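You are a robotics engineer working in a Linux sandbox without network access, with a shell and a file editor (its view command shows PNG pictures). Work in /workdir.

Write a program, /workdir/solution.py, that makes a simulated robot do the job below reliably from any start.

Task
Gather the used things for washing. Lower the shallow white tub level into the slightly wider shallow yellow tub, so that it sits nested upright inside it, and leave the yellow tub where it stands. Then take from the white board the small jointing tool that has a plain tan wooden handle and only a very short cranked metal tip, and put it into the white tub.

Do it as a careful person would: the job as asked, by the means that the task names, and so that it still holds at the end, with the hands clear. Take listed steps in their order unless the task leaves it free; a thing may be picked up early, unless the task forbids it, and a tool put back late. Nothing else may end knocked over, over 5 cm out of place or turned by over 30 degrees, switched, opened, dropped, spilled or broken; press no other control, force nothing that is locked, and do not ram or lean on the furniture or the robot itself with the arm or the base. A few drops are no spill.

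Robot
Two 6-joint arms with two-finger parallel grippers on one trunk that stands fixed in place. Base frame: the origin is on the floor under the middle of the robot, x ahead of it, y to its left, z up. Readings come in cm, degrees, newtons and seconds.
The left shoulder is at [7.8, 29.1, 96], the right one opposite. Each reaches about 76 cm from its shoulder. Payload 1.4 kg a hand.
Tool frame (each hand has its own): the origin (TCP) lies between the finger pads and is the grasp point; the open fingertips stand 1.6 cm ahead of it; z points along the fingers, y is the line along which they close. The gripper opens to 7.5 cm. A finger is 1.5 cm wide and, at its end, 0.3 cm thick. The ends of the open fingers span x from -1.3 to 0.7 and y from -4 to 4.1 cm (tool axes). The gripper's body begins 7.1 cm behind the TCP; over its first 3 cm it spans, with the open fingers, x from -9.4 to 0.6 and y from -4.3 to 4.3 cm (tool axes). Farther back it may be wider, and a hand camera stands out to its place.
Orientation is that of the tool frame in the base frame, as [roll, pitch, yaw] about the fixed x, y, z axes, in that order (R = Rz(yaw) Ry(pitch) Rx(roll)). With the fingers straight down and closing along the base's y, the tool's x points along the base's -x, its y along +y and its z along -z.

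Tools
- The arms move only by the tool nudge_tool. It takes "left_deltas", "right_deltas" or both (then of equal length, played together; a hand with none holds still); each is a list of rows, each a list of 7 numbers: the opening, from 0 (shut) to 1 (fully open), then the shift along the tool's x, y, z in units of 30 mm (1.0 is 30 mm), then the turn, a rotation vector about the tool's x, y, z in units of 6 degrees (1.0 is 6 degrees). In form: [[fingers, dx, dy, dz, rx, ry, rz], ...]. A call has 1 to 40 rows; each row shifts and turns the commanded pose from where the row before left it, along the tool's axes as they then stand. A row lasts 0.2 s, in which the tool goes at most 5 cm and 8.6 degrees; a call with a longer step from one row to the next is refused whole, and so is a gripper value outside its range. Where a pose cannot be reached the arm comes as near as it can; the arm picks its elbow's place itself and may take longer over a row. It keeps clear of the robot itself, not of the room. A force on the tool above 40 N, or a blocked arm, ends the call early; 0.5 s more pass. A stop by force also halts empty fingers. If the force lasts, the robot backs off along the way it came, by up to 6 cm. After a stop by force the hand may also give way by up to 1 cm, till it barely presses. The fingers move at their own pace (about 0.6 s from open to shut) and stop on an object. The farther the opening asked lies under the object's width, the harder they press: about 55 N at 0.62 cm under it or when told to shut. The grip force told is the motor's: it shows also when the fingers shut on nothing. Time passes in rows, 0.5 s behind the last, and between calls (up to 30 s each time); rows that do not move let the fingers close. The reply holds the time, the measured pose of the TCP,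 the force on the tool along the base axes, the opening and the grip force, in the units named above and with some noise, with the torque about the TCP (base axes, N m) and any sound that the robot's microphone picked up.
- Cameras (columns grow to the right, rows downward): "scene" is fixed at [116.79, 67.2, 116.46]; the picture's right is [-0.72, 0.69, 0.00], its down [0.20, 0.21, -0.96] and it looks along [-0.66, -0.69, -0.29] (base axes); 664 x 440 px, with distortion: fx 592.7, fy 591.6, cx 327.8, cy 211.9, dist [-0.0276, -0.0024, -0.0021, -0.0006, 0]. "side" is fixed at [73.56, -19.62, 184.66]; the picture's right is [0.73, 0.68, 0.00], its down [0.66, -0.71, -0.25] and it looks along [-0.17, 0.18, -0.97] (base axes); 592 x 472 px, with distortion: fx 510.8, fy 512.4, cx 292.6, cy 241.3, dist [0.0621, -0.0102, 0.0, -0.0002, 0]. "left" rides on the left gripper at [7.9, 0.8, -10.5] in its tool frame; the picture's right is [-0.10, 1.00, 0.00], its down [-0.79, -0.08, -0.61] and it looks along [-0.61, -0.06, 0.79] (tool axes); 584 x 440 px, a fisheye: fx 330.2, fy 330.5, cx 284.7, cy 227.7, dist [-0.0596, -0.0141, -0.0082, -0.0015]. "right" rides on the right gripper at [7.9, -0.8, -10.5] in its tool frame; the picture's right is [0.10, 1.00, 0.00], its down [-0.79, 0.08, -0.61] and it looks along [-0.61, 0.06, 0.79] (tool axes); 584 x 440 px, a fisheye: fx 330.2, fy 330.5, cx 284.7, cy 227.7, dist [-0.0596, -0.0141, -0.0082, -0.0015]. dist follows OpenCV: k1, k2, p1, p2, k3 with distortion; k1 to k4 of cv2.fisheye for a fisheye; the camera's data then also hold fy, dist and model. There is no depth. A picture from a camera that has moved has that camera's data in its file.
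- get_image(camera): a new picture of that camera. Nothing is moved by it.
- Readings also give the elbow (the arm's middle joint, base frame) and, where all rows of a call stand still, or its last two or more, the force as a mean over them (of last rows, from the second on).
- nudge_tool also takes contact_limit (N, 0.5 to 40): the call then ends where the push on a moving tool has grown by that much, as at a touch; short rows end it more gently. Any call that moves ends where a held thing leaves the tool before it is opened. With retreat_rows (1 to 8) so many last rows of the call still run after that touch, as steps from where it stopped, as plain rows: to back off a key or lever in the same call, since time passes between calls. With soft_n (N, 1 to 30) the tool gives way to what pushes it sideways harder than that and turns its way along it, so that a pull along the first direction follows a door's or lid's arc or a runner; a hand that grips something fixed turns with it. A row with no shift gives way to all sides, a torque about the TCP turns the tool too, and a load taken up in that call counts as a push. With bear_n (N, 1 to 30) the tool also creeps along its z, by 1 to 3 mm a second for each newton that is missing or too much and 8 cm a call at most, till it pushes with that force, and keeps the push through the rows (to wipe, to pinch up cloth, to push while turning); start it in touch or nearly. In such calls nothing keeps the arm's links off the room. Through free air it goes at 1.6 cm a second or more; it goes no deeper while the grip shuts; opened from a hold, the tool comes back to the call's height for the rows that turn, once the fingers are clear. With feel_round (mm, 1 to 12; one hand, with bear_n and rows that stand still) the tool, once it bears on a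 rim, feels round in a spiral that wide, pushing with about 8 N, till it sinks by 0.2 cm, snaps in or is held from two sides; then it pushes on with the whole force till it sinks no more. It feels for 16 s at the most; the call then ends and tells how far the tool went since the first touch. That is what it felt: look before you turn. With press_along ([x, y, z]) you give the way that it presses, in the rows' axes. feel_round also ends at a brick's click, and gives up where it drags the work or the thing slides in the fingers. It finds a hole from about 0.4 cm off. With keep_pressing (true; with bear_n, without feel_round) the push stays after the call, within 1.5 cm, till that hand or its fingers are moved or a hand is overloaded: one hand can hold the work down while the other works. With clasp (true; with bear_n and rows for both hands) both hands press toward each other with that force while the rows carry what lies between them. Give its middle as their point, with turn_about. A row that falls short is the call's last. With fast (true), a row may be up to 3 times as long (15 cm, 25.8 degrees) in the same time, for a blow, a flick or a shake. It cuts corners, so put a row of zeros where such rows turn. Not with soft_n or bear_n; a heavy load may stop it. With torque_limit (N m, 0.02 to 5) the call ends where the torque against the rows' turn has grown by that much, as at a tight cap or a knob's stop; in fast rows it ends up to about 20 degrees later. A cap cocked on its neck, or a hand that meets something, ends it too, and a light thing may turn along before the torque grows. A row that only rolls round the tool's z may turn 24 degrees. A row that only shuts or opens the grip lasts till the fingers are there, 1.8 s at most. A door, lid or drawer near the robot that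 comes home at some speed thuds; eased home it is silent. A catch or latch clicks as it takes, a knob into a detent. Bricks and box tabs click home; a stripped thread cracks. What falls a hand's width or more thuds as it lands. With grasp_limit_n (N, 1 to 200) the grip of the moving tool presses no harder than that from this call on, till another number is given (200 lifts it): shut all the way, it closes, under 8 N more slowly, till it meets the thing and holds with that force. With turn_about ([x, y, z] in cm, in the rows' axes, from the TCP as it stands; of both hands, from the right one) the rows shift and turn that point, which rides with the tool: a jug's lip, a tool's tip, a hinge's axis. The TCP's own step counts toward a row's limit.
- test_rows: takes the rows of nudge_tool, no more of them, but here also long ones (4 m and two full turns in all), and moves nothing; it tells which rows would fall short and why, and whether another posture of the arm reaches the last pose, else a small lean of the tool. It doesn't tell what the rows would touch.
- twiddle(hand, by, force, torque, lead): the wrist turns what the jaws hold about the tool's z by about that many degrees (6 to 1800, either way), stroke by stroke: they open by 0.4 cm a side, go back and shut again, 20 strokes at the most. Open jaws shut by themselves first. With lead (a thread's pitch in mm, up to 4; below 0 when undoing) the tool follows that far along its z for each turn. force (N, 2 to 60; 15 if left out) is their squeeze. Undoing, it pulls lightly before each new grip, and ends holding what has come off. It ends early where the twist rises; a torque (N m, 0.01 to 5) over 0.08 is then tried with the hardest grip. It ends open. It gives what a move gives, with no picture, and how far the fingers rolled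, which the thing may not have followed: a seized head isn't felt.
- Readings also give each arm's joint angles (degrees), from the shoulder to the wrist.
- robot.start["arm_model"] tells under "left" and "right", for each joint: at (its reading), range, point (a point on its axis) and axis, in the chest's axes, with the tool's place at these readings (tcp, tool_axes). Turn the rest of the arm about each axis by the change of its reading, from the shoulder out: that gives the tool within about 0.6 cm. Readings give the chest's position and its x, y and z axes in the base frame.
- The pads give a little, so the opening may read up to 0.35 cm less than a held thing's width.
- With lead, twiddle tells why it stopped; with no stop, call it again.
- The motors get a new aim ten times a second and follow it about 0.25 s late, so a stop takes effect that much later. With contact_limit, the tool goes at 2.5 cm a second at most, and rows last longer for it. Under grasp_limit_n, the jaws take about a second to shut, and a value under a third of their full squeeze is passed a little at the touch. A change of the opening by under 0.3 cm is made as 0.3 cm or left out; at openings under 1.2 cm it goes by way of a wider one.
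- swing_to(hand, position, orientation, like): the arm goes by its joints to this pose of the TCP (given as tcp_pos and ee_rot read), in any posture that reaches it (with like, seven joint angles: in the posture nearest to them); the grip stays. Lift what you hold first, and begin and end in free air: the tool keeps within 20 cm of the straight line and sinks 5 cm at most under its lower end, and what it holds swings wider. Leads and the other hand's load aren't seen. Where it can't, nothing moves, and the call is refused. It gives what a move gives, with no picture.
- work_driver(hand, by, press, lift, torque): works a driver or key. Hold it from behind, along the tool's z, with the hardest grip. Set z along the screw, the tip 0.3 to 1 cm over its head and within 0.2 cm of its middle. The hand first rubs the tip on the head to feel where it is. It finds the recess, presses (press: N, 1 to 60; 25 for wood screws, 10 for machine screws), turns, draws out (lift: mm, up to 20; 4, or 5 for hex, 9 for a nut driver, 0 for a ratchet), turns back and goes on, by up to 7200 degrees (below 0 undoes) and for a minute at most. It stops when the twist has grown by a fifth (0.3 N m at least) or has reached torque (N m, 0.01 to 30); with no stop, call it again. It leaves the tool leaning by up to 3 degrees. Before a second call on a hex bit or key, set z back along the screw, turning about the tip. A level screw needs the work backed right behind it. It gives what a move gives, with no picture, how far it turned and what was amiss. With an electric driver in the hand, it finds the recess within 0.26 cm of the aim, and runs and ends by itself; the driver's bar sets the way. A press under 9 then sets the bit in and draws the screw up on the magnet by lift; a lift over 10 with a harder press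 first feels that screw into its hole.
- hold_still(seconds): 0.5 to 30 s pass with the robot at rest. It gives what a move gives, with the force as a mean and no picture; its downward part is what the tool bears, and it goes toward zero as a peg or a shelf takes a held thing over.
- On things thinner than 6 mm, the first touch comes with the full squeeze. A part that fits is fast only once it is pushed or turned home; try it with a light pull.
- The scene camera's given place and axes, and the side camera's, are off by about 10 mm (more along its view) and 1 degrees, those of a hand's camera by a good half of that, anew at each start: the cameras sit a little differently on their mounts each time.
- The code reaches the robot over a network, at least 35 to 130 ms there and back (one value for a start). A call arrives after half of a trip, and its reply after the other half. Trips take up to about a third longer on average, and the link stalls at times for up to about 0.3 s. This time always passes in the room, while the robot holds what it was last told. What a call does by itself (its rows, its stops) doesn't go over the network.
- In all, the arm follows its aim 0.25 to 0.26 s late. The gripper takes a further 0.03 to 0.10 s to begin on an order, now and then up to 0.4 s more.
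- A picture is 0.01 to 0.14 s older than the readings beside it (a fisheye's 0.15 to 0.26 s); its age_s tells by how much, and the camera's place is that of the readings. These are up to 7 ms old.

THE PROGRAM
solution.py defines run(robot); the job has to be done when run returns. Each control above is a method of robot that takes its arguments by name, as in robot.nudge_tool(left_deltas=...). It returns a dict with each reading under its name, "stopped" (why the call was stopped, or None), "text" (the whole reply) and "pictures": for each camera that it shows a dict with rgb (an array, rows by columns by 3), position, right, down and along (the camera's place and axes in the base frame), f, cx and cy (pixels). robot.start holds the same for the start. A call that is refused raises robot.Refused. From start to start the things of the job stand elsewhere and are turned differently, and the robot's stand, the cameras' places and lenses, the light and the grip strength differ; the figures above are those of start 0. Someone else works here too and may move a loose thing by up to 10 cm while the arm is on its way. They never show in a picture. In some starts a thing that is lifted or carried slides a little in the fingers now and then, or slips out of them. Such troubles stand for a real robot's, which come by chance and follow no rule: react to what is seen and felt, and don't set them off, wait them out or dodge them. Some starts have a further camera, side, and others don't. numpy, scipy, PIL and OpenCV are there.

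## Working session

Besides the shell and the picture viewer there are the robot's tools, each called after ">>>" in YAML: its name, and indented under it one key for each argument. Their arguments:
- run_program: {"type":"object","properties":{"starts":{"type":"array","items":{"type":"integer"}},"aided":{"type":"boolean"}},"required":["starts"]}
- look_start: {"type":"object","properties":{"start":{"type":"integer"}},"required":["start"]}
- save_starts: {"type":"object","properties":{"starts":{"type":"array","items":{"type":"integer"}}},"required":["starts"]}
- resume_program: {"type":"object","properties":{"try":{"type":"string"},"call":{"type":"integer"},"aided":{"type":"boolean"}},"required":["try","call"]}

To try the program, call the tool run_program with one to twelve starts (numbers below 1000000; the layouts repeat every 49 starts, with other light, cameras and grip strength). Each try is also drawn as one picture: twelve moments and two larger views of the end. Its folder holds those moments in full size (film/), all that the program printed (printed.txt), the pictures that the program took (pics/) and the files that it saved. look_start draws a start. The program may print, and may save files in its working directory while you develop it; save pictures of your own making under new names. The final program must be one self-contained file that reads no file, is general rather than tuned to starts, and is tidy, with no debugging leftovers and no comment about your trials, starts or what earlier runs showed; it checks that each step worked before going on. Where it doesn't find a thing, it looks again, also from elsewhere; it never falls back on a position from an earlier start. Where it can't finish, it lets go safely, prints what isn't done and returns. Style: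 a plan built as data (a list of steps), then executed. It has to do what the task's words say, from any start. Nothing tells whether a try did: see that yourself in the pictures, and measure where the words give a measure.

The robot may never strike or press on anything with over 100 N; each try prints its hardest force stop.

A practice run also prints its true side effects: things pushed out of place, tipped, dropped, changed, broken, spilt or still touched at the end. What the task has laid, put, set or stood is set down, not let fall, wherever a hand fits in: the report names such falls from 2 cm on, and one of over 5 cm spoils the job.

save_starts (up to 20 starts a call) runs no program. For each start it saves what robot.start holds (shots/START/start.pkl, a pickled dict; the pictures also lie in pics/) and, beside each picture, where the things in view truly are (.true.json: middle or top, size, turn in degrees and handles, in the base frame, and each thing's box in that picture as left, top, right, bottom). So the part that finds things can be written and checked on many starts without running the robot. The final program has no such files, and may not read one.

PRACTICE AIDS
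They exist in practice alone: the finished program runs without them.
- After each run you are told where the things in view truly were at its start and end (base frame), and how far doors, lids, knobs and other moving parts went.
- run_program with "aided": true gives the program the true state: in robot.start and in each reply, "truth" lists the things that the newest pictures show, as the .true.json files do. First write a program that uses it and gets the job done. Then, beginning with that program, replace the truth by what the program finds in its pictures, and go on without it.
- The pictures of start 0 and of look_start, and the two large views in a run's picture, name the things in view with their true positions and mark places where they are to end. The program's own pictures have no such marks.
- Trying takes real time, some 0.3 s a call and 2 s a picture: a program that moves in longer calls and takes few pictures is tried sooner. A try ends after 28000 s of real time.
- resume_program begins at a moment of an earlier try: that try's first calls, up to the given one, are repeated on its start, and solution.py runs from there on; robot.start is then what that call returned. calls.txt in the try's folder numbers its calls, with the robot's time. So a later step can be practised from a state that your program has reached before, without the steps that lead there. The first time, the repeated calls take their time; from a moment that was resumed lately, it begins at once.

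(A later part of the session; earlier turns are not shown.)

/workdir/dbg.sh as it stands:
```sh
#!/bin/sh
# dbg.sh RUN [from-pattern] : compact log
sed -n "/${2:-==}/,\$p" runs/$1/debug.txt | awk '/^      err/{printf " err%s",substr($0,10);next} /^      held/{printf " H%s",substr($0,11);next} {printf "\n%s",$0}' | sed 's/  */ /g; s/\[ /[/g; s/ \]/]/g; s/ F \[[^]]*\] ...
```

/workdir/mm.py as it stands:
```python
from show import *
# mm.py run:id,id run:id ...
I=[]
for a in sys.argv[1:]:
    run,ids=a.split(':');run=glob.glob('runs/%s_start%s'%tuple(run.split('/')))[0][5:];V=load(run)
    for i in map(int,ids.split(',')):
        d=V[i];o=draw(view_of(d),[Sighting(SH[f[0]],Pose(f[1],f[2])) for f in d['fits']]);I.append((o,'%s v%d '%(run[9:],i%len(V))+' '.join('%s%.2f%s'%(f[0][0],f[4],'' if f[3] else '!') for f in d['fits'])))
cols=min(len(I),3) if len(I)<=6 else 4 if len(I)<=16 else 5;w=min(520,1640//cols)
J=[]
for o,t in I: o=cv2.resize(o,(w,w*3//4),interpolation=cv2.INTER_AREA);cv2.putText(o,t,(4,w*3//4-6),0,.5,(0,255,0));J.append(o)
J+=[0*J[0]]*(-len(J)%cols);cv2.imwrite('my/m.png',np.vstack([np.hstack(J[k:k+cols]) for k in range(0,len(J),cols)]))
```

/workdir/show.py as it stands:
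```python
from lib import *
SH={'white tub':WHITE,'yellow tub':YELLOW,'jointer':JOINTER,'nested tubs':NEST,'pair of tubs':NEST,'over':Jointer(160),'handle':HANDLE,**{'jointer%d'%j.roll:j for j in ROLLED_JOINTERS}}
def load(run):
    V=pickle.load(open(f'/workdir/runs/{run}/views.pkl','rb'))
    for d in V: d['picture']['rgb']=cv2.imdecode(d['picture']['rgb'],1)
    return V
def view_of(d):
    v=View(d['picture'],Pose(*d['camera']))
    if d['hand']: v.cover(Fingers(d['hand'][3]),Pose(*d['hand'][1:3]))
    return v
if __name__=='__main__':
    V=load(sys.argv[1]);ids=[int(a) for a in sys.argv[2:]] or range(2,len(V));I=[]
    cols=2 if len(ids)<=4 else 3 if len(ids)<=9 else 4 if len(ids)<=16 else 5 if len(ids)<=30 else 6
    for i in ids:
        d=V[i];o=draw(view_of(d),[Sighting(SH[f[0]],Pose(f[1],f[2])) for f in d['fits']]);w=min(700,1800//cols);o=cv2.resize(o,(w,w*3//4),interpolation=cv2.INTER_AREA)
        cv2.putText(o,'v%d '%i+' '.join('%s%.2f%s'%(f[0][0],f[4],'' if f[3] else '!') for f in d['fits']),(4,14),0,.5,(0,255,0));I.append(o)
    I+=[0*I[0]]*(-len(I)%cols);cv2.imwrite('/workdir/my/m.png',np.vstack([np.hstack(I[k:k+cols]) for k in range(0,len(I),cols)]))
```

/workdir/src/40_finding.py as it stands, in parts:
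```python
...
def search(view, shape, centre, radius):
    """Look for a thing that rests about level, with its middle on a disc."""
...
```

```bash
cd /workdir && ./dbg.sh 025_start4 "== find the jointer" 150 | cut -c1-150 | tail -n +120 | grep -v "^ plan [0-9]\{3,\}"; cat runs/025_start4/printed.txt; ls runs/025_start4
```

```text
 #105 t217 r n2 [52.4 -13 87.9] w 1.51 g 0.0 
 #106 t219 r n7 [51.5 -13.9 93.6] w 1.51 g 0.0 err [-0.1 -0.1 -0.1] 0.5 m 6.0 37
== see that it lies in the tub
 plan 0.0 [8.1 25 -0]
 plan 0.2 [19.6 25.9 -0.5]
 #107 t221 r n6 [41.5 -9.7 96.5] w 7.5 g 0.1 err [-0.1 -0.1 -0.4] 0.2 m 4.3 12
 v39 pair of tubs OK of 5 like 0.68 sc 0.68 seen 1.00 [44.6 -7 84.3] [-3 5 0] col 0.91
SETBACK the white tub still looks empty
== find the jointer
 plan 0.0 [11 25.2 0.1]
 plan 0.7 [26.8 27.9 -0.8]
 #109 t225 r n6 [49.2 -13.6 92.4] w 7.5 g 0.0 err [-0.1 -0 0.9] 0.8 m 3.3 20
 v40 jointer NO of 8 like 0.30 sc 0.45 seen 0.81 [75.4 -18.4 75.7] [0 -0 122] mot 0.001
 v40 handle OK of 2 like 0.55 sc 0.71 seen 0.82 [48.2 -13.4 78.1] [-2 7 23] mot 0.000
 plan 0.0 [8 25 -0]
 plan 0.2 [19.4 26.3 -0.6]
 #111 t233 r n4 [43.5 -11.4 91.3] w 7.5 g 0.1 err [0 -0.1 -0.1] 0.7 m 6.1 23
 v41 jointer NO of 8 like 0.07 sc 0.29 seen 1.00 [48.6 -13.7 75.7] [-1 6 21] mot 0.002
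 v41 jointer180 NO of 2 like 0.08 sc 0.36 seen 1.00 [46.6 -14 78.3] [-5 -10 -157] mot 0.013
 plan 0.0 [8 25 -0]
 plan 0.2 [17.8 26 -0.6]
 #113 t241 r n4 [39 -13.7 91.4] w 7.5 g 0.1 err [0 -0.1 -0.1] 0.6 m 10.6 29
 v42 jointer NO of 8 like 0.15 sc 0.35 seen 0.76 [47 -14.4 77.5] [-0 3 21] mot 0.000
 v42 jointer90 OK of 2 like 0.35 sc 0.52 seen 1.00 [46.3 -14.5 78.2] [-12 -2 -158] mot 0.002
 plan 0.0 [10.1 25.1 0.1]
 plan 0.1 [14.2 25.5 -0.3]
 #115 t250 r n6 [44.2 -4.7 92] w 7.5 g 0.1 err [0 -0 0.6] 1.0 m 3.4 19
 v43 jointer NO of 8 like 0.10 sc 0.20 seen 0.77 [80.3 -8.7 75.7] [0 -0 -145] mot 0.000
 v43 jointer20 NO of 2 like 0.06 sc 0.28 seen 1.00 [49.9 -11 79] [21 21 18] mot 0.000
 plan 0.4 [22.2 26.8 0.4]
 plan 0.5 [25.2 27.5 -0.7]
 #117 t258 r n6 [51.6 -6.2 91.5] w 7.5 g 0.1 err [-0.1 -0.1 -0.2] 0.6 m 2.9 30
 v44 jointer NO of 8 like 0.21 sc 0.37 seen 1.00 [65.9 -20.1 80.5] [3 4 115] mot 0.000
 v44 jointer100 NO of 2 like 0.31 sc 0.42 seen 0.90 [50.7 -9.2 79.8] [-21 -26 -125] mot 0.000
 plan 0.5 [24.1 27.2 0.3]
 plan 1.5 [35.9 30.6 -0.8]
 #119 t266 r n6 [56.4 -14.6 91.6] w 7.5 g 0.1 err [0.2 -0.1 -0.1] 0.3 m 2.8 32
 v45 jointer NO of 8 like 0.30 sc 0.35 seen 1.00 [72.5 -34.3 81.7] [0 -2 132] mot 0.000
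 v45 jointer40 NO of 2 like 0.32 sc 0.45 seen 1.00 [74.3 -11.9 79.6] [-1 1 -138] mot 0.000
 plan 0.1 [14.8 25.6 0.3]
 plan 1.8 [37.8 31.4 -0.8]
 #121 t274 r n6 [53.7 -22.5 90.6] w 7.5 g 0.1 err [0.1 -0 -0.9] 0.7 m 3.1 23
 v46 jointer NO of 8 like 0.23 sc 0.35 seen 0.95 [80.2 -24.2 76.1] [14 5 143] mot 0.001
 v46 handle NO of 2 like 0.20 sc 0.68 seen 0.72 [48.2 -13.9 78.7] [0 -1 24] mot 0.020
 plan 0.0 [8 25 0]
 plan 0.9 [30.4 28.8 -0.9]
 #123 t282 r n6 [44.7 -22.4 91.2] w 7.5 g 0.0 err [0.3 -0.1 -0.2] 0.6 m 8.6 27
 v47 jointer NO of 8 like 0.02 sc 0.19 seen 0.99 [48.4 -39.9 75.7] [0 0 -136] mot 0.000
 v47 jointer100 OK of 2 like 0.44 sc 0.52 seen 0.92 [47 -14.6 78.8] [-7 3 -155] mot 0.000
== pick up the jointer
 plan 5.4 [9.2 19.9 38 0.5 0 66 28.5 -64.7 0.9 -0.1]
 plan 20.0 [8.4 19.7 -22.4 0.5 -0 -5.7 31.2 -2.2 0.9 0.5]
 #125 t292 r n8 [45.8 -17.9 88.8] w 7.5 g 0.1 err [-0.1 -0 0.1] 0.7 m 9.7 38
 v48 handle OK of 3 like 0.83 sc 0.80 seen 1.00 [47.8 -14.1 78.1] [-1 5 26] mot 0.000
 #127 t295 r n8 [50.8 -15.6 81.3] w 3.58 g 0.0 err [-0.5 -0 -0.2] 0.7 m 5.7 40
 #128 t296 r n1 [51.5 -15.6 81.6] w 3.58 g 0.1 err [0.2 0 0.1] 0.6 m 5.7 40
 v49 handle OK of 3 like 0.67 sc 0.68 seen 0.80 [48.1 -13.5 77.9] [-1 4 27] mot 0.009
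 #130 t298 r n1 [51.5 -14.8 81.3] w 3.58 g 0.2 err [-0 0.1 0] 0.3 m 5.2 39
 v50 handle OK of 3 like 0.66 sc 0.71 seen 0.80 [48.1 -13.5 77.9] [-1 4 27] mot 0.010
 #132 t300 r n4 [50.8 -13.1 79] w 3.58 g 0.0 err [0.2 -0 0.3] 0.5 m 6.4 47
 #133 t302 r n1 [50.8 -13.1 79] w 3.58 g 0.1 err [0.2 -0 0.3] 0.4 m 6.4 47
 #134 t303 r n1 [50.8 -13.1 79] w 3.58 g 0.0 err [0.2 -0 0.3] 0.6 m 6.4 47
 v51 handle OK of 3 like 0.70 sc 0.70 seen 1.00 [48.1 -13.3 77.8] [-1 4 27] mot 0.028
 #136 t305 r n1 [50.8 -13 79] w 3.58 g 0.1 err [0.2 -0.1 0.4] 0.7 m 6.4 47
 #137 t306 r n1 [50.8 -13 79] w 3.58 g 0.0 err [0.2 -0.1 0.3] 0.5 m 6.4 47
 #138 t307 r n1 [50.8 -13 79] w 3.58 g 0.1 err [0.2 -0.1 0.3] 0.5 m 6.4 47
 v52 handle OK of 3 like 0.72 sc 0.70 seen 1.00 [48.1 -13.2 77.7] [-1 4 27] mot 0.021
 #140 t309 r n1 [50.8 -13 78.9] w 3.58 g 0.1 err [0.2 -0.2 0.4] 0.5 m 6.4 47
 #141 t311 r n1 [50.8 -13 78.9] w 3.58 g 0.1 err [0.2 -0.1 0.3] 0.4 m 6.4 47
 #142 t312 r n1 [50.8 -13 78.9] w 3.56 g 0.0 err [0.2 -0.1 0.3] 0.4 m 6.4 47
 v53 handle OK of 3 like 0.72 sc 0.71 seen 1.00 [48.1 -13.2 77.6] [-1 4 27] mot 0.019
 #144 t314 r n2 [50.4 -11.9 78.5] w 2.35 g 51.0 
 #145 t316 r n4 [49.2 -11.9 79.8] w 2.35 g 51.0 err [-1.2 -0 -2.8] 3.0 m 5.9 42
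 v54 handle OK of 3 like 0.64 sc 0.69 seen 0.84 [46.5 -12.4 79] [-1 8 29] mot 0.024 H [2.8 0.1 0.3] [-8 -147 -52]
== lay it into the white tub
 plan 0.1 [25.5 28.2 -43.2 0.9 0.2]
 #148 t322 r n16 [44.7 -5.8 93.1] w 2.35 g 51.3 err [-0.5 0.2 -0.1] 1.4 m 17.3 65
 v56 handle OK of 3 like 0.63 sc 0.59 seen 0.84 [43.1 -6.8 90.7] [-39 -31 17] mot 0.016 H [3 0.1 0.3] [-8 -147 -51]
 v56 pair of tubs OK of 3 like 0.75 sc 0.75 seen 0.47 [41.8 -3 84.6] [0 2 -0] col 1.03
 #150 t326 r n5 [44.1 -1.8 91.3] w 2.35 g 51.0 err [-0 -0.1 -0.2] 1.0 m 18.2 62
 v57 handle OK of 3 like 0.59 sc 0.55 seen 0.84 [42.8 -2.6 88.9] [-36 -35 14] mot 0.021 H [2.9 0.1 0.3] [-8 -148 -52]
 v57 pair of tubs OK of 3 like 0.68 sc 0.68 seen 0.48 [41.6 -2.8 84.3] [0 2 -0] col 1.03
 #152 t328 r n1 [43.9 -1.7 90.9] w 2.32 g 51.4 err [-0.1 -0.2 -0.3] 0.5 m 17.8 63
 #153 t330 r n2 [44.1 -1.4 91.2] w 2.32 g 50.8 err [0.1 0.1 0.1] 0.3 m 17.8 63
 v58 handle OK of 3 like 0.62 sc 0.59 seen 0.85 [42.7 -2.2 88.7] [-35 -33 14] mot 0.009 H [3 0.1 0.4] [-8 -147 -51]
 v58 pair of tubs OK of 3 like 0.77 sc 0.77 seen 0.49 [41.6 -2.8 84.4] [0 2 -0] col 1.05
 #155 t334 r n10 [44.1 -1.1 85.1] w 2.32 g 51.0 err [0.4 0.5 0.4] 1.2 m 20.6 55
 #156 t336 r n1 [44.1 -1.2 85.1] w 2.32 g 51.3 err [0.4 0.4 0.4] 1.4 m 20.6 55
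 #157 t337 r n2 [43.8 -1.3 85] w 2.32 g 51.1 err [0.1 0.3 0.3] 1.0 m 20.6 55
 #158 t338 r n2 [43.6 -1.5 84.6] w 3.72 g 0.1 
 #159 t341 r n7 [41.5 -2.4 89.5] w 3.72 g 0.0 err [-0.2 -0.2 -0.2] 0.7 m 20.8 55
== see that it lies in the tub
 plan 0.0 [8.1 25 -0]
 plan 0.2 [19.6 25.9 -0.5]
 #160 t344 r n10 [41.4 -9.5 97.1] w 7.5 g 0.1 err [-0.1 0.1 0.1] 0.7 m 4.3 12
 v59 pair of tubs OK of 5 like 0.63 sc 0.63 seen 1.00 [41.9 -3.6 84.1] [-2 2 -0] col 0.99
 #162 t349 r n14 [24.8 -46.2 102.2] w 7.5 g 0.1 err [-0.4 -0.1 0.2] 0.7 m 12.1 8

Setback in 'lay it into the white tub': practice drop
Setback in 'see that it lies in the tub': the white tub still looks empty
Setback in 'lay it into the white tub': practice drop
Setback in 'see that it lies in the tub': the white tub still looks empty
Setback in 'lay it into the white tub': stopped in row 6 (right hand): the held thing left the tool; the commanded pose is now the measured one
Setback in 'see that it lies in the tub': the white tub still looks empty
Done: the tubs are nested and the jointer lies in the white one.
cpu 130 views 60
calls.txt
debug.txt
film
film.png
pics
printed.txt
solution.py
views.pkl
```

```bash
cd /workdir && python mm.py 025/4:39,40,41,47,48,51,54,59 && echo ok
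```

```text
ok
```

View /workdir/my/m.png

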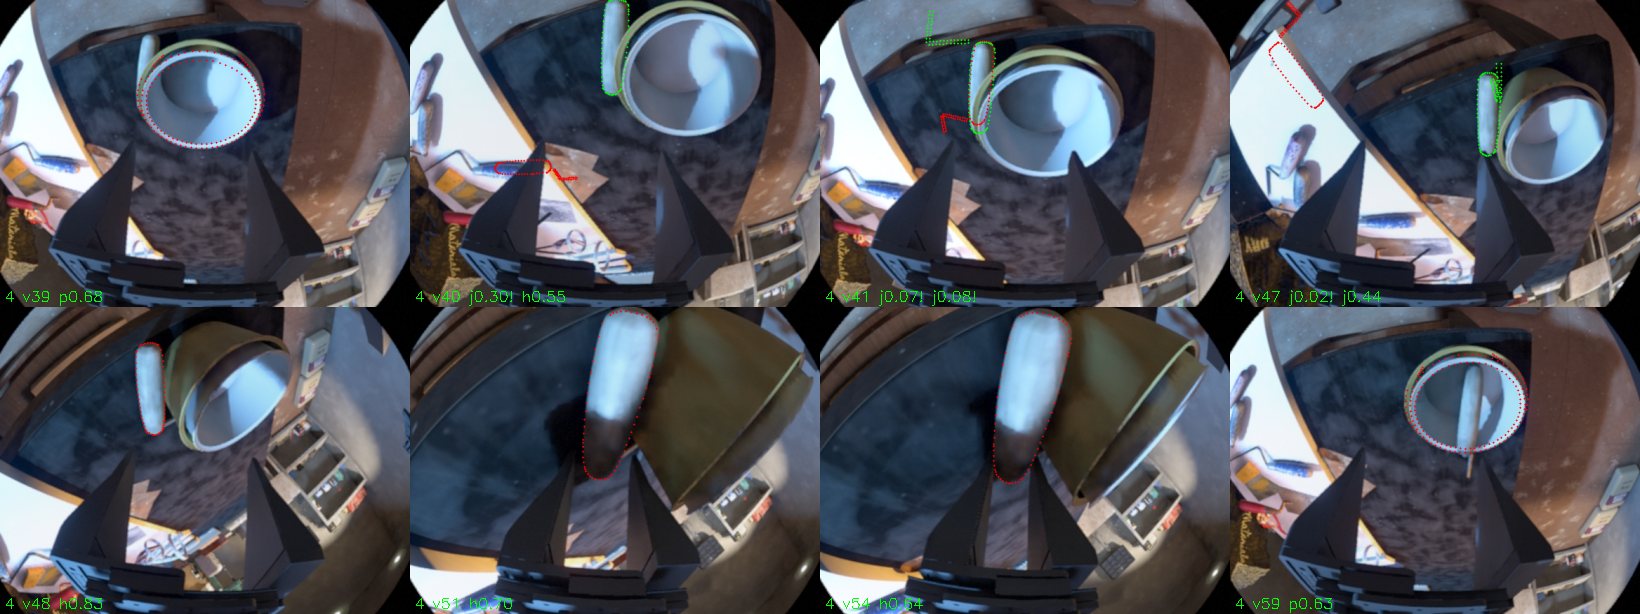

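```bash
cd /workdir && ./dbg.sh 025_start23 "== find the jointer" 150 | cut -c1-140 | grep -v "^ plan" | head -90
```

```text
== find the jointer
 #29 t67 r n8 [47 -29.9 96.2] w 7.5 g 0.1 err [0 0.1 0.2] 0.6 m 6.2 20
 v13 jointer NO of 8 like 0.42 sc 0.63 seen 0.85 [80.1 51.1 75.1] [-6 3 126] mot 0.000
 #31 t72 r n6 [58.7 -29.8 100.3] w 7.5 g 0.1 err [-0.2 0.2 0.3] 0.2 m 4.4 41
 v14 jointer OK of 8 like 0.57 sc 0.62 seen 1.00 [73.1 -23.5 77.3] [0 4 58] mot 0.000
 #33 t78 r n6 [62 -24.5 91] w 7.5 g 0.1 err [0.2 -0.3 0.1] 0.4 m 2.7 41
 v15 jointer OK of 8 like 0.63 sc 0.59 seen 1.00 [74.4 -23.5 77] [5 3 61] mot 0.000
== pick up the jointer
 #35 t84 r n13 [68.7 -29.2 86.7] w 7.5 g 0.1 err [0.1 0.1 -0.4] 0.1 m 7.1 52
 v16 jointer OK of 3 like 0.64 sc 0.67 seen 1.00 [74.6 -23.3 77.1] [5 3 60] mot 0.000
 #37 t88 r n9 [71.9 -22.3 79.8] w 3.6 g 0.0 err [-0.2 -0.2 -0.9] 1.3 m 3.9 53
 #38 t89 r n2 [72.1 -22.2 80] w 3.6 g 0.1 err [-0.1 -0 -0.7] 0.4 m 3.9 53
 #39 t90 r n1 [72.2 -22.2 80.7] w 3.6 g 0.0 err [0.1 -0 0] 0.1 m 3.9 53
 v17 jointer OK of 3 like 0.69 sc 0.68 seen 1.00 [75.1 -23.2 77.3] [4 3 60] mot 0.000
 #41 t93 r n4 [74.8 -22.8 79.1] w 3.6 g 0.1 err [0.4 0.3 0.8] 0.9 m 1.9 43
 #42 t94 r n1 [74.7 -23 78.9] w 3.6 g 0.0 err [0.3 0.1 0.6] 1.4 m 1.9 43
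 #43 t96 r n3 [74.6 -23 78.8] w 3.59 g 0.2 err [0.2 0.1 0.5] 1.1 m 1.9 43
 v18 jointer OK of 3 like 0.69 sc 0.68 seen 1.00 [75.4 -23.5 77.4] [4 3 60] mot 0.018
 #45 t98 r n2 [74.6 -23.1 78.7] w 2.38 g 51.1 
 #46 t100 r n4 [74.7 -22.9 80.3] w 0.0 g 38.9 stopped in row 4 (right hand): the held thing left the tool; the commanded pose is now the mea
SETBACK stopped in row 4 (right hand): the held thing left the tool; the commanded pose is now the measured one
 #47 t101 r n2 [74.7 -22.9 80.2] w 1.5 g 0.1 
 #48 t104 r n8 [72.9 -23.4 85.7] w 1.5 g 0.1 err [0 0.1 0.5] 0.7 m 3.3 53
 #49 t105 r n3 [71.5 -22.4 89.1] w 1.5 g 0.0 err [0.4 0 0.8] 1.4 m 4.6 58
== find the jointer
 #50 t109 r n12 [62.8 -24.2 90.5] w 7.5 g 0.1 err [-0.3 0 -0.3] 1.0 m 2.7 43
 v19 jointer NO of 8 like 0.37 sc 0.44 seen 1.00 [89.8 -14.2 76.4] [3 -0 -179] mot 0.000
 v19 jointer150 OK of 2 like 0.50 sc 0.47 seen 1.00 [73.6 -24.9 79.1] [-6 7 53] mot 0.000
 #52 t116 r n4 [60.8 -23 90.5] w 7.5 g 0.0 err [-0.2 -0.2 -0.5] 0.7 m 2.7 39
 v20 jointer NO of 8 like 0.35 sc 0.42 seen 0.93 [89.4 -14 76.4] [1 1 -178] mot 0.000
 v20 jointer160 OK of 2 like 0.55 sc 0.51 seen 1.00 [75 -24.4 77.9] [2 8 52] mot 0.000
== pick up the jointer
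 #54 t126 r n13 [68 -30 89] w 7.5 g 0.0 err [0.2 0.1 0.8] 0.9 m 7.5 58
 v21 jointer160 OK of 3 like 0.43 sc 0.42 seen 1.00 [76.5 -25.1 78.3] [10 26 49] mot 0.000
 v21 jointer OK of 8 like 0.51 sc 0.53 seen 1.00 [76.8 -23.6 76.8] [1 4 57] mot 0.000
 #56 t132 r n5 [69 -31.5 86.5] w 7.5 g 0.1 err [-0.2 0.1 -0.5] 0.6 m 6.8 53
 v22 jointer OK of 3 like 0.49 sc 0.51 seen 1.00 [76.9 -23.6 77.1] [1 5 57] mot 0.000
 v22 jointer OK of 8 like 0.49 sc 0.47 seen 1.00 [78.3 -22.1 75.9] [2 1 57] mot 0.000
 #58 t138 r n9 [72.4 -24.9 80.2] w 3.6 g 0.1 err [-0.5 -0.1 -0.7] 1.3 m 3.6 52
 #59 t139 r n2 [73.3 -24.8 81.3] w 3.6 g 0.1 err [0.4 -0 0.4] 0.8 m 3.6 52
 #60 t140 r n1 [73 -24.8 81.2] w 3.6 g 0.1 err [0.1 -0 0.3] 0.4 m 3.6 52
 v23 jointer OK of 3 like 0.61 sc 0.62 seen 1.00 [77 -23.9 77.3] [4 4 58] mot 0.000
 #62 t143 r n5 [75.1 -26.1 78.9] w 3.6 g 0.1 err [0.3 0.2 0.5] 0.4 m 1.9 43
 #63 t145 r n2 [75.1 -26.2 78.9] w 3.6 g 0.0 err [0.3 0.1 0.5] 1.0 m 1.9 43
 #64 t146 r n3 [75 -26.2 78.8] w 3.6 g 0.0 err [0.2 0.1 0.4] 0.6 m 1.9 43
 v24 jointer OK of 3 like 0.47 sc 0.57 seen 0.90 [77.6 -24.3 77.4] [4 3 58] mot 0.006
 v24 jointer NO of 8 like 0.19 sc 0.43 seen 1.00 [81.5 -29.4 76.9] [-7 1 20] mot 0.007
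 #66 t150 r n1 [75.5 -26.4 78.8] w 3.6 g 0.0 err [0.2 0.2 0.5] 0.8 m 1.4 39
 #67 t152 r n1 [75.6 -26.4 78.8] w 3.59 g 0.2 err [0.3 0.2 0.4] 0.8 m 1.4 39
 #68 t153 r n1 [75.5 -26.5 78.8] w 3.59 g 0.1 err [0.2 0.2 0.5] 0.8 m 1.4 39
 v25 jointer OK of 3 like 0.54 sc 0.55 seen 0.90 [77.6 -24.3 77.4] [4 3 58] mot 0.011
 v25 jointer NO of 8 like -0.14 sc 0.23 seen 0.91 [83.8 -19.9 77.8] [-0 -6 -105] mot 0.015
 #70 t157 r n2 [75.4 -26.6 78.6] w 2.26 g 50.9 
 #71 t159 r n4 [74 -26.8 79.9] w 2.26 g 50.5 err [-1.4 -0.2 -2.7] 4.2 m 3.1 50
 v26 jointer OK of 3 like 0.60 sc 0.69 seen 0.69 [76.5 -24.6 78.8] [0 -1 59] mot 0.010 H [-1.7 0.1 3.1] [14 -137 50]
== lay it into the white tub
 #73 t161 r n2 [73.9 -27 83.2] w 2.26 g 51.2 
 #74 t163 r n2 [74 -27 83.2] w 2.86 g 0.0 
 #75 t165 r n2 [74.1 -27 83.7] w 3.96 g 0.1 
 #76 t166 r n2 [74.2 -27 83.7] w 0.0 g 39.1 
== DROP 2 25 [74.2 -27 83.7] err [41.8 -7.7 -8.7] 62.5 m 35.3 18
SETBACK practice drop
 #77 t168 r n2 [74.2 -27 83.8] w 1.5 g 0.1 
 #78 t171 r n8 [72.5 -27.5 90.2] w 1.5 g 0.1 err [0.2 0.1 1.4] 1.3 m 4.4 56
== see that it lies in the tub
 #79 t175 r n14 [36.4 -19.4 96.3] w 7.5 g 0.0 err [0.4 -0.2 0.4] 1.5 m 12.2 23
 v27 pair of tubs OK of 5 like 0.67 sc 0.67 seen 1.00 [38.5 -19.9 83.4] [0 3 -0] col 0.95
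SETBACK the white tub still looks empty
== find the jointer
 #81 t179 r n11 [63.8 -25.3 91.7] w 7.5 g 0.0 err [0.1 0.1 0.9] 0.7 m 2.7 45
 v28 jointer NO of 8 like 0.30 sc 0.42 seen 1.00 [75.1 -9.1 80.3] [-5 4 -30] mot 0.000
 v28 handle NO of 2 like 0.29 sc 0.45 seen 1.00 [73.2 -27.5 78] [0 -0 41] mot 0.001
 #83 t187 r n4 [57.9 -25.4 90.4] w 7.5 g 0.0 err [0.1 -0.3 -0.5] 0.6 m 2.9 31
 v29 jointer NO of 8 like 0.37 sc 0.67 seen 0.67 [75.6 -10 79.1] [1 6 -8] mot 0.011
 v29 jointer40 OK of 2 like 0.45 sc 0.49 seen 0.97 [72.6 -27.6 79] [-2 9 41] mot 0.000
 #85 t195 r n4 [60.4 -25.1 91.1] w 7.5 g 0.0 err [-0.1 -0 0.2] 0.3 m 2.8 37
 v30 jointer NO of 8 like 0.35 sc 0.41 seen 0.76 [71.3 -10.5 81.7] [0 -0 -18] mot 0.000
 v30 jointer40 OK of 2 like 0.58 sc 0.61 seen 1.00 [75.2 -27.7 77] [5 4 50] mot 0.000
 #87 t202 r n4 [61.8 -25 91.2] w 7.5 g 0.0 err [-0.2 0.1 0.3] 0.2 m 2.7 41
 v31 jointer NO of 8 like 0.38 sc 0.46 seen 0.90 [79.6 -7.1 77.8] [-1 5 -33] mot 0.000
 v31 jointer70 NO of 2 like 0.25 sc 0.29 seen 1.00 [67.8 -25.4 79.4] [-7 9 75] mot 0.000
 #89 t210 r n6 [60.5 -17.2 90.9] w 7.5 g 0.1 err [0.1 0.1 -0] 0.3 m 2.7 40
 v32 jointer NO of 8 like 0.31 sc 0.37 seen 1.00 [80.5 -7.2 76.4] [3 -0 -27] mot 0.000
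 v32 jointer40 OK of 2 like 0.56 sc 0.63 seen 1.00 [74.7 -28 77.1] [3 6 48] mot 0.000
== pick up the jointer
 #91 t221 r n11 [68 -32.9 87] w 7.5 g 0.1 err [0.2 0.3 -0.3] 0.3 m 7.7 58
 v33 jointer40 OK of 3 like 0.48 sc 0.59 seen 1.00 [75.6 -27.5 77.3] [6 5 50] mot 0.000
 v33 jointer NO of 8 like 0.34 sc 0.44 seen 1.00 [93.4 -10.4 74.8] [-2 -0 165] mot 0.005
 #93 t226 r n9 [72.4 -26.7 80.2] w 3.6 g 0.2 err [-0.2 0.1 -0.7] 0.7 m 3.6 52
```

```bash
cd /workdir && cat > g1.py <<'EOF'
import re,glob,sys
for f in sorted(glob.glob('runs/02[0-9]_*/debug.txt')+glob.glob('runs/019_*/debug.txt')):
    L=open(f).read().split('\n'); sec=None; 
    for i,l in enumerate(L):
        if l.startswith('=='): sec=l
        if sec=='== pick up the jointer' and l.startswith('  #') and ' n2 ' in l and re.search(r' g [345]\d\.',l) and not L[i+1].startswith('      err'):
            errs=[x for x in L[:i] if x.startswith('      err')][-1]
            plan=[x for x in L[:i] if x.startswith('  plan') and len(x.split('[')[1].split())>=9][-2:]
            plan=min(plan,key=lambda x:float(x.split()[1]))
            lift=[x for x in L[i+1:i+4] if x.startswith('      err')]
            slip='left the tool' in L[i+1]
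            print(f.split('/')[1][:12], 'w',re.search(r' w ([\d.]+)',l).group(1), 'before',re.sub(' +',' ',errs[10:].split(']')[0]), '| lift', re.sub(' +',' ',lift[0][10:].split(']')[0]) if lift else '', 'SLIP' if slip else '', '|',re.sub(' +',' ',' '.join(plan.split('[')[1].split()[:5])))
EOF
python g1.py
```

```text
019_start26 w 2.44 before [0.2 0. 0.3 | lift   | 7. 25.4 -27.1 0.9 35.2
019_start32 w 2.41 before [0.1 0.2 0.2 | lift   | 6. 25.5 -38. 0.9 51.
019_start47 w 2.46 before [-0. 0. -0. | lift   | 6.7 25.7 1.2 0.7 32.2
020_start0 w 2.46 before [ 0. 0.1 -0.2 | lift   | 6.9 27.6 -0.1 1. 57.6
020_start0 w 2.3 before [-0.5 0.8 0.3 | lift   | 10. 19.9 -29.1 0.6 125.5
020_start0 w 2.3 before [0.2 0.1 0.2 | lift   | 10. 24. -31.3 0.6 123.3
020_start35 w 2.52 before [-0.2 -0.1 -0.  | lift   | 7.4 14.4 -2.8 0.8 44.4
020_start37 w 2.47 before [0.1 0.2 0.  | lift   | 7. 28.3 3.7 0.7 46.7
021_start0 w 2.46 before [ 0.2 -0. 0.1 | lift   | 7.1 28.9 1.9 0.9 41.8
021_start11 w 2.35 before [ 0.7 -0.1 0.3 | lift   | 8.7 26.4 -9.6 0.6 72.2
021_start15 w 2.49 before [ 0. 0.2 -0.  | lift   | 7.2 32.6 -5.9 0.4 49.5
021_start18 w 2.46 before [ 0.2 0.1 -0.  | lift   | 6.3 24.8 1.5 0.4 27.7
021_start18 w 2.46 before [-0. -0.2 -0.  | lift   | 7.1 18.9 2.7 0.5 84.4
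021_start21 w 2.47 before [ 0.1 -0.1 0.  | lift   | 6.9 27.5 2. 0.3 47.2
021_start35 w 2.45 before [-0. 0.1 -0.1 | lift   | 6.8 21.1 4.2 0.4 20.2
021_start41 w 2.38 before [-0.1 0.1 -0.2 | lift   | 9.2 30.6 3.8 0.2 96.4
021_start41 w 2.35 before [0.1 0.1 0.2 | lift   | 9. 26.3 7.3 0.5 2.1
021_start45 w 2.44 before [ 0.1 -0. -0.1 | lift   | 6.4 12.1 1.2 0.5 47.
021_start46 w 2.44 before [0.1 0.1 0.3 | lift   | 7.4 29. -29.3 0.7 23.8
023_start1 w 2.46 before [ 0.2 0.1 -0.  | lift   | 7. 26.3 3.2 0.3 33.4
023_start1 w 2.48 before [0. 0.1 0.1 | lift   | 7. 17.7 1.3 0.6 37.2
023_start1 w 2.51 before [ 0.1 -0.1 -0.  | lift   | 7. 19.5 -1.7 0.3 21.8
023_start13 w 2.46 before [-0.1 -0.1 0.  | lift   | 7.5 16.1 0.6 0.7 48.
023_start13 w 2.46 before [-0.1 -0.1 0.1 | lift   | 7. 20. 1.7 0.5 35.6
023_start13 w 2.35 before [0.6 0.2 0.8 | lift   | 7.5 17.7 -4.1 0.6 48.4
023_start32 w 2.37 before [0.1 0.1 0.3 | lift   | 5.5 34.1 -38. 0.7 56.5
023_start41 w 2.35 before [ 0.1 0. -0.1 | lift   | 9. 23.4 -1.9 0.7 98.7
023_start41 w 2.42 before [-0.1 -0.1 0.1 | lift   | 8.7 21.1 -5.6 0.7 94.9
023_start41 w 2.42 before [ 0.1 -0.2 0.2 | lift   | 6.3 29.3 -22.9 0.1 -17.
023_start44 w 2.48 before [-0. -0. 0.2 | lift   | 6.6 18. 1.1 0.6 48.5
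023_start44 w 2.45 before [0.1 0.1 0.2 | lift   | 6.5 18.3 1.8 0.3 48.3
023_start8 w 2.36 before [-0.1 0.2 0.3 | lift   | 9.2 16. -34.7 0.7 105.1
023_start8 w 2.36 before [0.1 0.1 0.3 | lift   | 9.2 9.3 -31.7 0.8 112.3
024_start1 w 2.48 before [ 0.1 -0. -0.  | lift   | 6.5 30.3 -3.4 0.6 0.
024_start1 w 2.46 before [-0. -0.1 -0.2 | lift   | 7.2 29.5 -0.5 0.2 -0.
024_start1 w 2.46 before [-0. 0.1 -0.  | lift   | 6. 18.4 -1.5 0.3 -0.
024_start1 w 2.48 before [-0. 0.1 -0.1 | lift   | 8.9 19. -0.1 0.6 0.
024_start13 w 2.49 before [ 0.2 0. -0.  | lift   | 6.9 18.5 5.1 0.4 0.1
024_start13 w 2.46 before [0.2 0.1 0.  | lift   | 7. 12.1 3.9 0.2 -0.
024_start23 w 0.0 before [0.1 0. 0.4 | lift   | 4.1 35.6 -38. 0.3 0.
024_start28 w 2.48 before [ 0. 0. -0.1 | lift   | 6.8 17.8 4.4 0.4 -0.
024_start28 w 2.48 before [-0.1 0. -0.2 | lift   | 6.9 13.8 4.7 0.3 -0.1
024_start28 w 2.51 before [-0. -0.1 -0.1 | lift   | 6.6 17.7 -2. 0.3 0.
024_start32 w 2.44 before [0.1 0.1 0.3 | lift   | 6.9 35.6 -38. 0.7 -0.1
024_start32 w 2.44 before [-0.2 -0. -0.1 | lift   | 8. 26. -31.7 0.9 -0.
024_start32 w 2.52 before [0.1 0.1 0.  | lift   | 7.1 25.3 -13.2 0.5 -0.
024_start44 w 2.48 before [ 0.1 0. -0.1 | lift   | 6.5 14.4 4.8 0.2 0.1
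024_start44 w 2.48 before [-0. 0.1 -0.1 | lift   | 6.5 16.5 4.9 0.3 0.
024_start44 w 2.48 before [0.2 0. 0.  | lift   | 6.6 14.8 3. 0.3 0.
025_start13 w 2.46 before [0.1 0.1 0.  | lift [ 0.1 -0.1 -0.1 SLIP | 6.5 18.1 4.1 0.2 0.1
025_start13 w 2.46 before [-0.2 0. -0.1 | lift [-0.1 -0.1 -0.5 SLIP | 6.8 16.9 2.4 0.1 -0.1
025_start13 w 2.46 before [-0.1 0. 0.  | lift [-0.2 0. -0.5  | 6.8 17.1 0.8 0.2 -0.
025_start13 w 2.51 before [0.1 0.1 0.3 | lift [-1. 0. -2.5  | 7. 17.7 -0.6 0.6 -0.
025_start13 w 2.49 before [-0.2 0.1 -0.1 | lift [-0.4 -0. -0.5  | 6.8 15.4 5.7 0.5 0.1
025_start23 w 2.38 before [0.2 0.1 0.5 | lift [ 0.1 0.1 -2.4 SLIP | 6.9 34.3 -38. 0.8 0.
025_start23 w 2.26 before [0.2 0.2 0.5 | lift [-1.4 -0.2 -2.7  | 4.1 35.7 -38. 0.6 -0.
025_start23 w 2.36 before [0.2 0.2 0.4 | lift [-1.8 -0.5 -3.   | 5.7 33.9 -38. 0.9 0.1
025_start4 w 2.49 before [ 0. -0. 0.2 | lift [-0.2 0.1 -0.3  | 8.4 31.1 -10.1 0.2 0.1
025_start4 w 2.49 before [-0.1 0.2 -0.1 | lift [-0.4 0. -0.4  | 6.9 28.3 1.4 0.4 0.
025_start4 w 2.49 before [-0.1 -0.1 -0.1 | lift [-0.3 -0.1 -0.6  | 6.4 19.5 8.4 0.7 -0.
025_start4 w 2.35 before [ 0.2 -0.1 0.3 | lift [-1.2 -0. -2.8  | 9.2 19.9 38. 0.5 0.
```

```bash
cd /workdir && ./dbg.sh 025_start23 "== find the jointer" 150 | cut -c1-130 | grep -v "^ plan" | tail -n +91 | grep -v " NO of 8" | head -75
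```

```text
 #94 t228 r n3 [72.8 -26.9 81] w 3.6 g 0.0 err [0.1 -0 0] 0.4 m 3.6 52
 v34 jointer40 OK of 3 like 0.57 sc 0.66 seen 1.00 [76.2 -27.3 77.5] [6 5 50] mot 0.000
 #96 t233 r n5 [75.1 -27.8 79] w 3.6 g 0.1 err [0.3 0.2 0.5] 0.3 m 1.5 40
 #97 t234 r n1 [75.1 -27.8 79] w 3.6 g 0.1 err [0.3 0.2 0.4] 0.8 m 1.5 40
 #98 t236 r n2 [75 -27.9 78.8] w 3.59 g 0.0 err [0.2 0.1 0.3] 0.8 m 1.5 40
 v35 jointer40 OK of 3 like 0.52 sc 0.60 seen 0.88 [76.7 -27.6 77.5] [6 4 50] mot 0.008
 #100 t240 r n1 [75.6 -28 78.9] w 3.59 g 0.0 err [0.3 0.3 0.4] 0.6 m 1.1 35
 #101 t241 r n2 [75.6 -28 78.9] w 3.6 g 0.2 err [0.3 0.2 0.4] 1.2 m 1.1 35
 #102 t242 r n2 [75.5 -28.1 78.9] w 3.59 g 0.1 err [0.2 0.2 0.4] 0.9 m 1.1 35
 v36 jointer40 OK of 3 like 0.54 sc 0.61 seen 0.81 [76.8 -27.6 77.5] [6 4 50] mot 0.019
 #104 t247 r n2 [75.3 -28.2 78.6] w 2.36 g 51.1 
 #105 t249 r n5 [73.5 -28.7 79.7] w 2.36 g 50.5 err [-1.8 -0.5 -3] 5.1 m 3.4 50
 v37 jointer40 OK of 3 like 0.55 sc 0.62 seen 0.75 [75.1 -28.3 78.6] [5 2 51] mot 0.019 H [-0.3 0 1.9] [16 -136 58]
== lay it into the white tub
 #107 t253 r n13 [54 -23.4 88] w 2.36 g 51.0 
 #108 t255 r n2 [54 -23.4 88.2] w 2.86 g 0.0 ['heard: thud, thud, thud']
 #109 t257 r n2 [54 -23.4 88.2] w 3.96 g 0.1 
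 #110 t258 r n2 [54.2 -23.4 88.4] w 0.0 g 39.3 
== DROP 13 24 [54.2 -23.4 88.4] err [20.7 -3.1 -4] 19.6 m 35.6 17
SETBACK practice drop
 #111 t260 r n2 [54.2 -23.4 88.4] w 1.5 g 0.2 
 #112 t262 r n7 [52.2 -23.8 94] w 1.5 g 0.1 err [0 0.1 0.7] 0.8 m 20.7 55
== see that it lies in the tub
 #113 t266 r n10 [36 -19.4 96.3] w 7.49 g 0.1 err [-0.1 -0.2 0.4] 1.5 m 12.2 23
 v38 pair of tubs OK of 5 like 0.63 sc 0.63 seen 1.00 [38 -19.8 83.7] [-1 0 -0] col 0.97
SETBACK the white tub still looks empty
== find the jointer
 #115 t270 r n8 [51.9 -22.8 91.6] w 7.49 g 0.1 err [0.2 0.3 0.8] 1.2 m 3.4 20
 v39 jointer100 NO of 2 like 0.31 sc 0.48 seen 0.91 [45.3 -17.3 79.7] [-16 -14 -91] mot 0.000
 #117 t278 r n6 [41.5 -23.1 90.6] w 7.49 g 0.1 err [0.2 0 -0.3] 0.4 m 11.8 31
 v40 jointer100 OK of 2 like 0.33 sc 0.43 seen 1.00 [35.2 -13.5 79.7] [-29 -8 -123] mot 0.000
 #119 t287 r n8 [30 -12.1 90.9] w 7.49 g 0.1 err [-0 0.1 0.1] 0.2 m 16.9 35
 v41 jointer100 OK of 2 like 0.36 sc 0.41 seen 1.00 [26.6 -12.1 78.2] [-10 6 90] mot 0.000
 #121 t295 r n6 [21.9 -11.4 91] w 7.49 g 0.1 err [0.1 0.1 0.2] 0.4 m 21.4 36
 v42 jointer100 NO of 2 like 0.32 sc 0.35 seen 0.89 [22 -8 80.7] [-1 3 83] mot 0.000
 #123 t304 r n10 [46.5 -14.3 91] w 7.49 g 0.0 err [-0.3 -0 0.1] 0.4 m 4.7 21
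 v43 jointer110 OK of 2 like 0.35 sc 0.35 seen 1.00 [45.6 -20.6 80.3] [-19 -22 -92] mot 0.000
 #125 t314 r n6 [40.1 -18 90.7] w 7.49 g 0.1 err [0.1 0.2 -0.1] 0.4 m 11.7 31
 v44 jointer90 NO of 2 like 0.27 sc 0.36 seen 1.00 [36.9 -13.2 78.5] [-32 2 -143] mot 0.000
 #127 t322 r n8 [54.6 -14.9 91.3] w 7.49 g 0.0 err [0 0.1 0.4] 0.6 m 2.9 29
 v45 jointer110 NO of 2 like 0.13 sc 0.35 seen 1.00 [60.2 -7.8 81.1] [16 -21 130] mot 0.011
 #129 t331 r n6 [58.2 -23.5 90.7] w 7.49 g 0.1 err [-0.2 0 -0.3] 1.0 m 2.8 33
 v46 jointer50 NO of 2 like 0.26 sc 0.44 seen 1.00 [63.9 -8.2 78.9] [-11 -5 -83] mot 0.005
 #131 t339 r n6 [55.6 -31.7 89.9] w 7.49 g 0.0 err [0.2 0.1 -0.9] 0.6 m 3.0 26
 v47 jointer80 OK of 2 like 0.58 sc 0.55 seen 1.00 [60.4 -44.1 78.4] [33 7 166] mot 0.000
 #133 t347 r n6 [53.5 -39.6 90.4] w 7.49 g 0.0 err [0.1 0 -0.4] 0.2 m 3.1 23
 v48 jointer80 OK of 2 like 0.53 sc 0.54 seen 0.92 [60.9 -48.8 77.6] [15 -4 174] mot 0.000
 #135 t355 r n4 [53.1 -43.5 90.6] w 7.49 g 0.1 err [-0.3 0.1 -0.3] 0.9 m 3.0 25
 v49 jointer80 OK of 2 like 0.60 sc 0.57 seen 1.00 [59.5 -50.2 78.5] [31 -7 167] mot 0.000
== pick up the jointer
 #137 t366 r n6 [52.6 -48.8 88.3] w 7.49 g 0.1 err [0.1 0.2 -0.3] 0.4 m 10.1 61
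 v50 jointer80 NO of 3 like 0.26 sc 0.42 seen 1.00 [57.9 -52.2 76.9] [24 -4 167] mot 0.022
SETBACK the jointer isn't in sight where it was
 #139 t370 r n4 [52.7 -48.6 91.7] w 7.49 g 0.1 err [0 0 0.2] 0.4 m 8.9 55
== find the jointer
 #140 t372 r n6 [53.5 -47.6 91.7] w 7.49 g 0.0 err [0.1 -0.3 0.8] 1.2 m 3.0 28
 v51 jointer100 OK of 2 like 0.61 sc 0.60 seen 1.00 [60 -52.2 78.2] [31 17 171] mot 0.000
 #142 t380 r n4 [52.8 -46.9 91.3] w 7.49 g 0.1 err [0.2 -0.2 0.5] 1.0 m 3.0 26
 v52 jointer100 OK of 2 like 0.59 sc 0.55 seen 1.00 [59.6 -51.8 78.4] [32 18 170] mot 0.000
== pick up the jointer
 #144 t390 r n6 [52.5 -50.7 87.9] w 7.49 g 0.0 err [-0.1 0.2 -0.8] 1.0 m 8.3 55
 v53 jointer100 NO of 3 like 0.31 sc 0.45 seen 1.00 [57 -53.6 77.7] [26 21 169] mot 0.012
SETBACK the jointer isn't in sight where it was
 #146 t394 r n3 [52.5 -50.6 91] w 7.49 g 0.0 err [0 0.1 -0.1] 0.1 m 7.1 49
== find the jointer
 #147 t396 r n6 [53.5 -49.2 91.1] w 7.49 g 0.1 err [-0.1 -0.1 0.1] 0.2 m 2.9 29
 v54 jointer90 OK of 2 like 0.58 sc 0.58 seen 1.00 [60.3 -52.9 77.6] [30 1 170] mot 0.000
 #149 t404 r n4 [52.7 -47.6 90.6] w 7.49 g 0.0 err [0 -0.2 -0.3] 0.2 m 3.0 26
 v55 jointer90 OK of 2 like 0.47 sc 0.47 seen 1.00 [59 -52.3 77.5] [18 3 175] mot 0.000
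== pick up the jointer
 #151 t413 r n6 [52.5 -51.7 87.8] w 7.49 g 0.0 err [0.1 0.1 -0.6] 0.5 m 7.8 54
 v56 jointer90 OK of 3 like 0.35 sc 0.48 seen 1.00 [57.5 -54.7 77.2] [23 9 170] mot 0.014
 #153 t419 r n4 [51.3 -53 87.2] w 7.49 g 0.1 err [0 0.2 -0.4] 0.4 m 8.5 56
 v57 jointer90 OK of 3 like 0.38 sc 0.49 seen 1.00 [57.3 -55.3 76.7] [22 8 171] mot 0.026
 #155 t424 r n9 [57.4 -54.9 80.3] w 5.29 g 0.1 err [-0.5 0 -0.2] 0.9 m 3.8 55
```

```bash
cd /workdir && python mm.py 025/23:39,41,47,49,50,52,57,59 && echo ok
```

```text
ok
```

View /workdir/my/m.png

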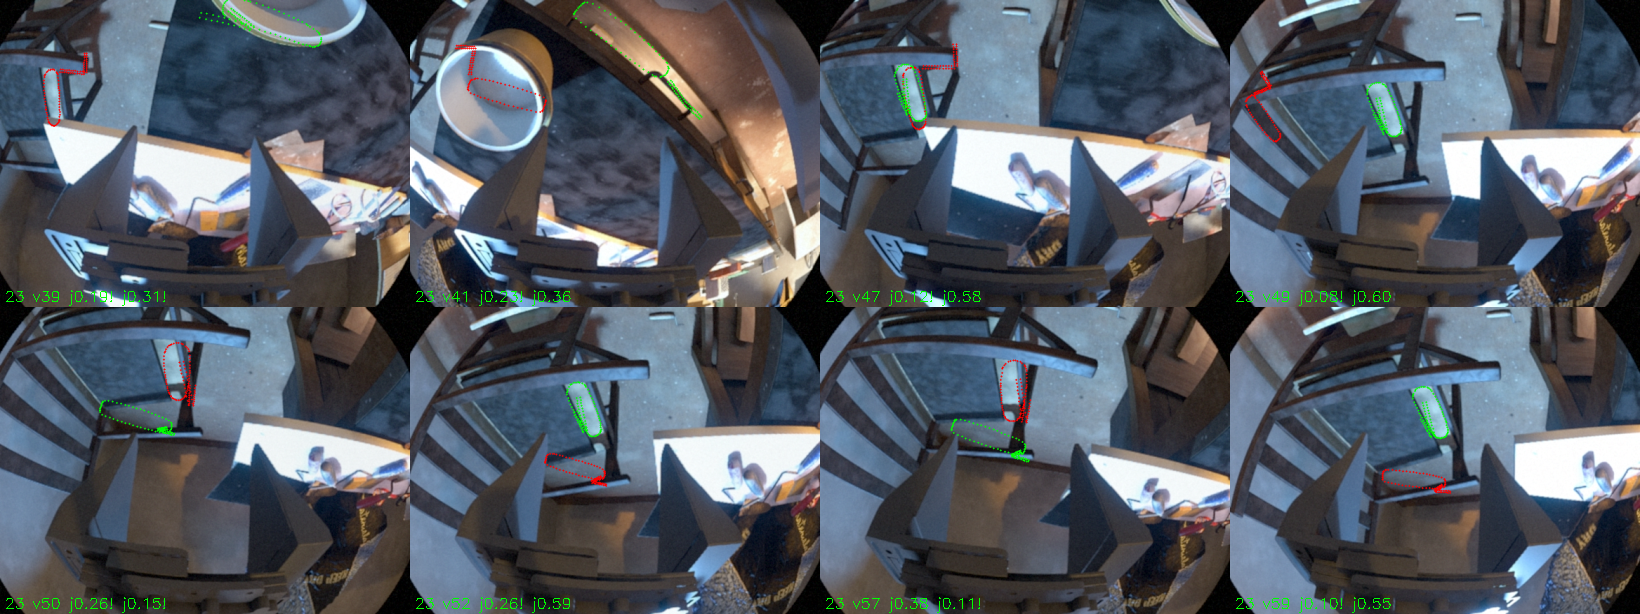

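```bash
cd /workdir && cat far.py top.py | head -70; python - <<'EOF'
import json,glob
f=sorted(glob.glob('shots/23/**/*.true.json',recursive=True))
print(f)
d=json.load(open(f[0]))
print(type(d), d.keys() if isinstance(d,dict) else '')
for t in (d if isinstance(d,list) else list(d.values())[0]): print(str(t)[:220])
EOF
```

```text
from lib import *
np.set_printoptions(precision=1,suppress=True,linewidth=170)
for s in range(49):
    T=truth(s);d=start(s);L={k:Linkage(d['arm_model'][k],np.array(d['chest position'])) for k in('left','right')}
    w,y,j=[true_pose(T[n]) for n in('adhesive tub','mortar tub','short jointer')]
    print(s,'w',w.p,'y',y.p,'j',j.p,'dist w %.0f y %.0f'%(min(norm((w.p-l.base)[:2]) for l in L.values()),min(norm((y.p-l.base)[:2]) for l in L.values())), 'yR %.0f'%norm((y.p-L['right'].base)[:2]))
print(list(T))
from show import *
def top(v,z,x0=20,x1=100,y0=-65,y1=30,k=6):
    xs=np.arange(x1,x0,-1/k);ys=np.arange(y1,y0,-1/k)
    P=np.stack(np.meshgrid(xs,ys,indexing='ij')+[np.full((len(xs),len(ys)),z)],-1) if 0 else np.dstack([*np.meshgrid(xs,ys,indexing='ij'),np.full((len(xs),len(ys)),z)])
    U=v.project(P).astype(np.float32);o=cv2.remap(v.rgb,U[...,0],U[...,1],cv2.INTER_LINEAR)
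    o=(255*(o[...,::-1]/255.)**.55).astype(np.uint8).copy()
    for x in range(x0,x1,10): cv2.putText(o,str(x),(0,int((x1-x)*k)),0,.4,(0,255,0))
    for y in range(-60,y1,10): cv2.putText(o,str(y),(int((y1-y)*k),10),0,.4,(0,255,0))
    for x in range(x0,x1,10):
        for y in range(-60,y1,10): cv2.circle(o,(int((y1-y)*k),int((x1-x)*k)),1,(0,255,0),-1)
    return o
if __name__=='__main__':
    I=[]
    for a in sys.argv[1:]:
        run,i=a.split(':');V=load(run);I.append(top(view_of(V[int(i)]),77.0))
    cv2.imwrite('my/m.png',np.hstack(I))
['shots/23/pics/000_left.true.json', 'shots/23/pics/000_right.true.json', 'shots/23/pics/000_scene.true.json', 'shots/23/pics/000_side.true.json']
<class 'dict'> dict_keys(['time_s', 'things'])Traceback (most recent call last):
  File "<stdin>", line 6, in <module>
TypeError: 'float' object is not iterable
```

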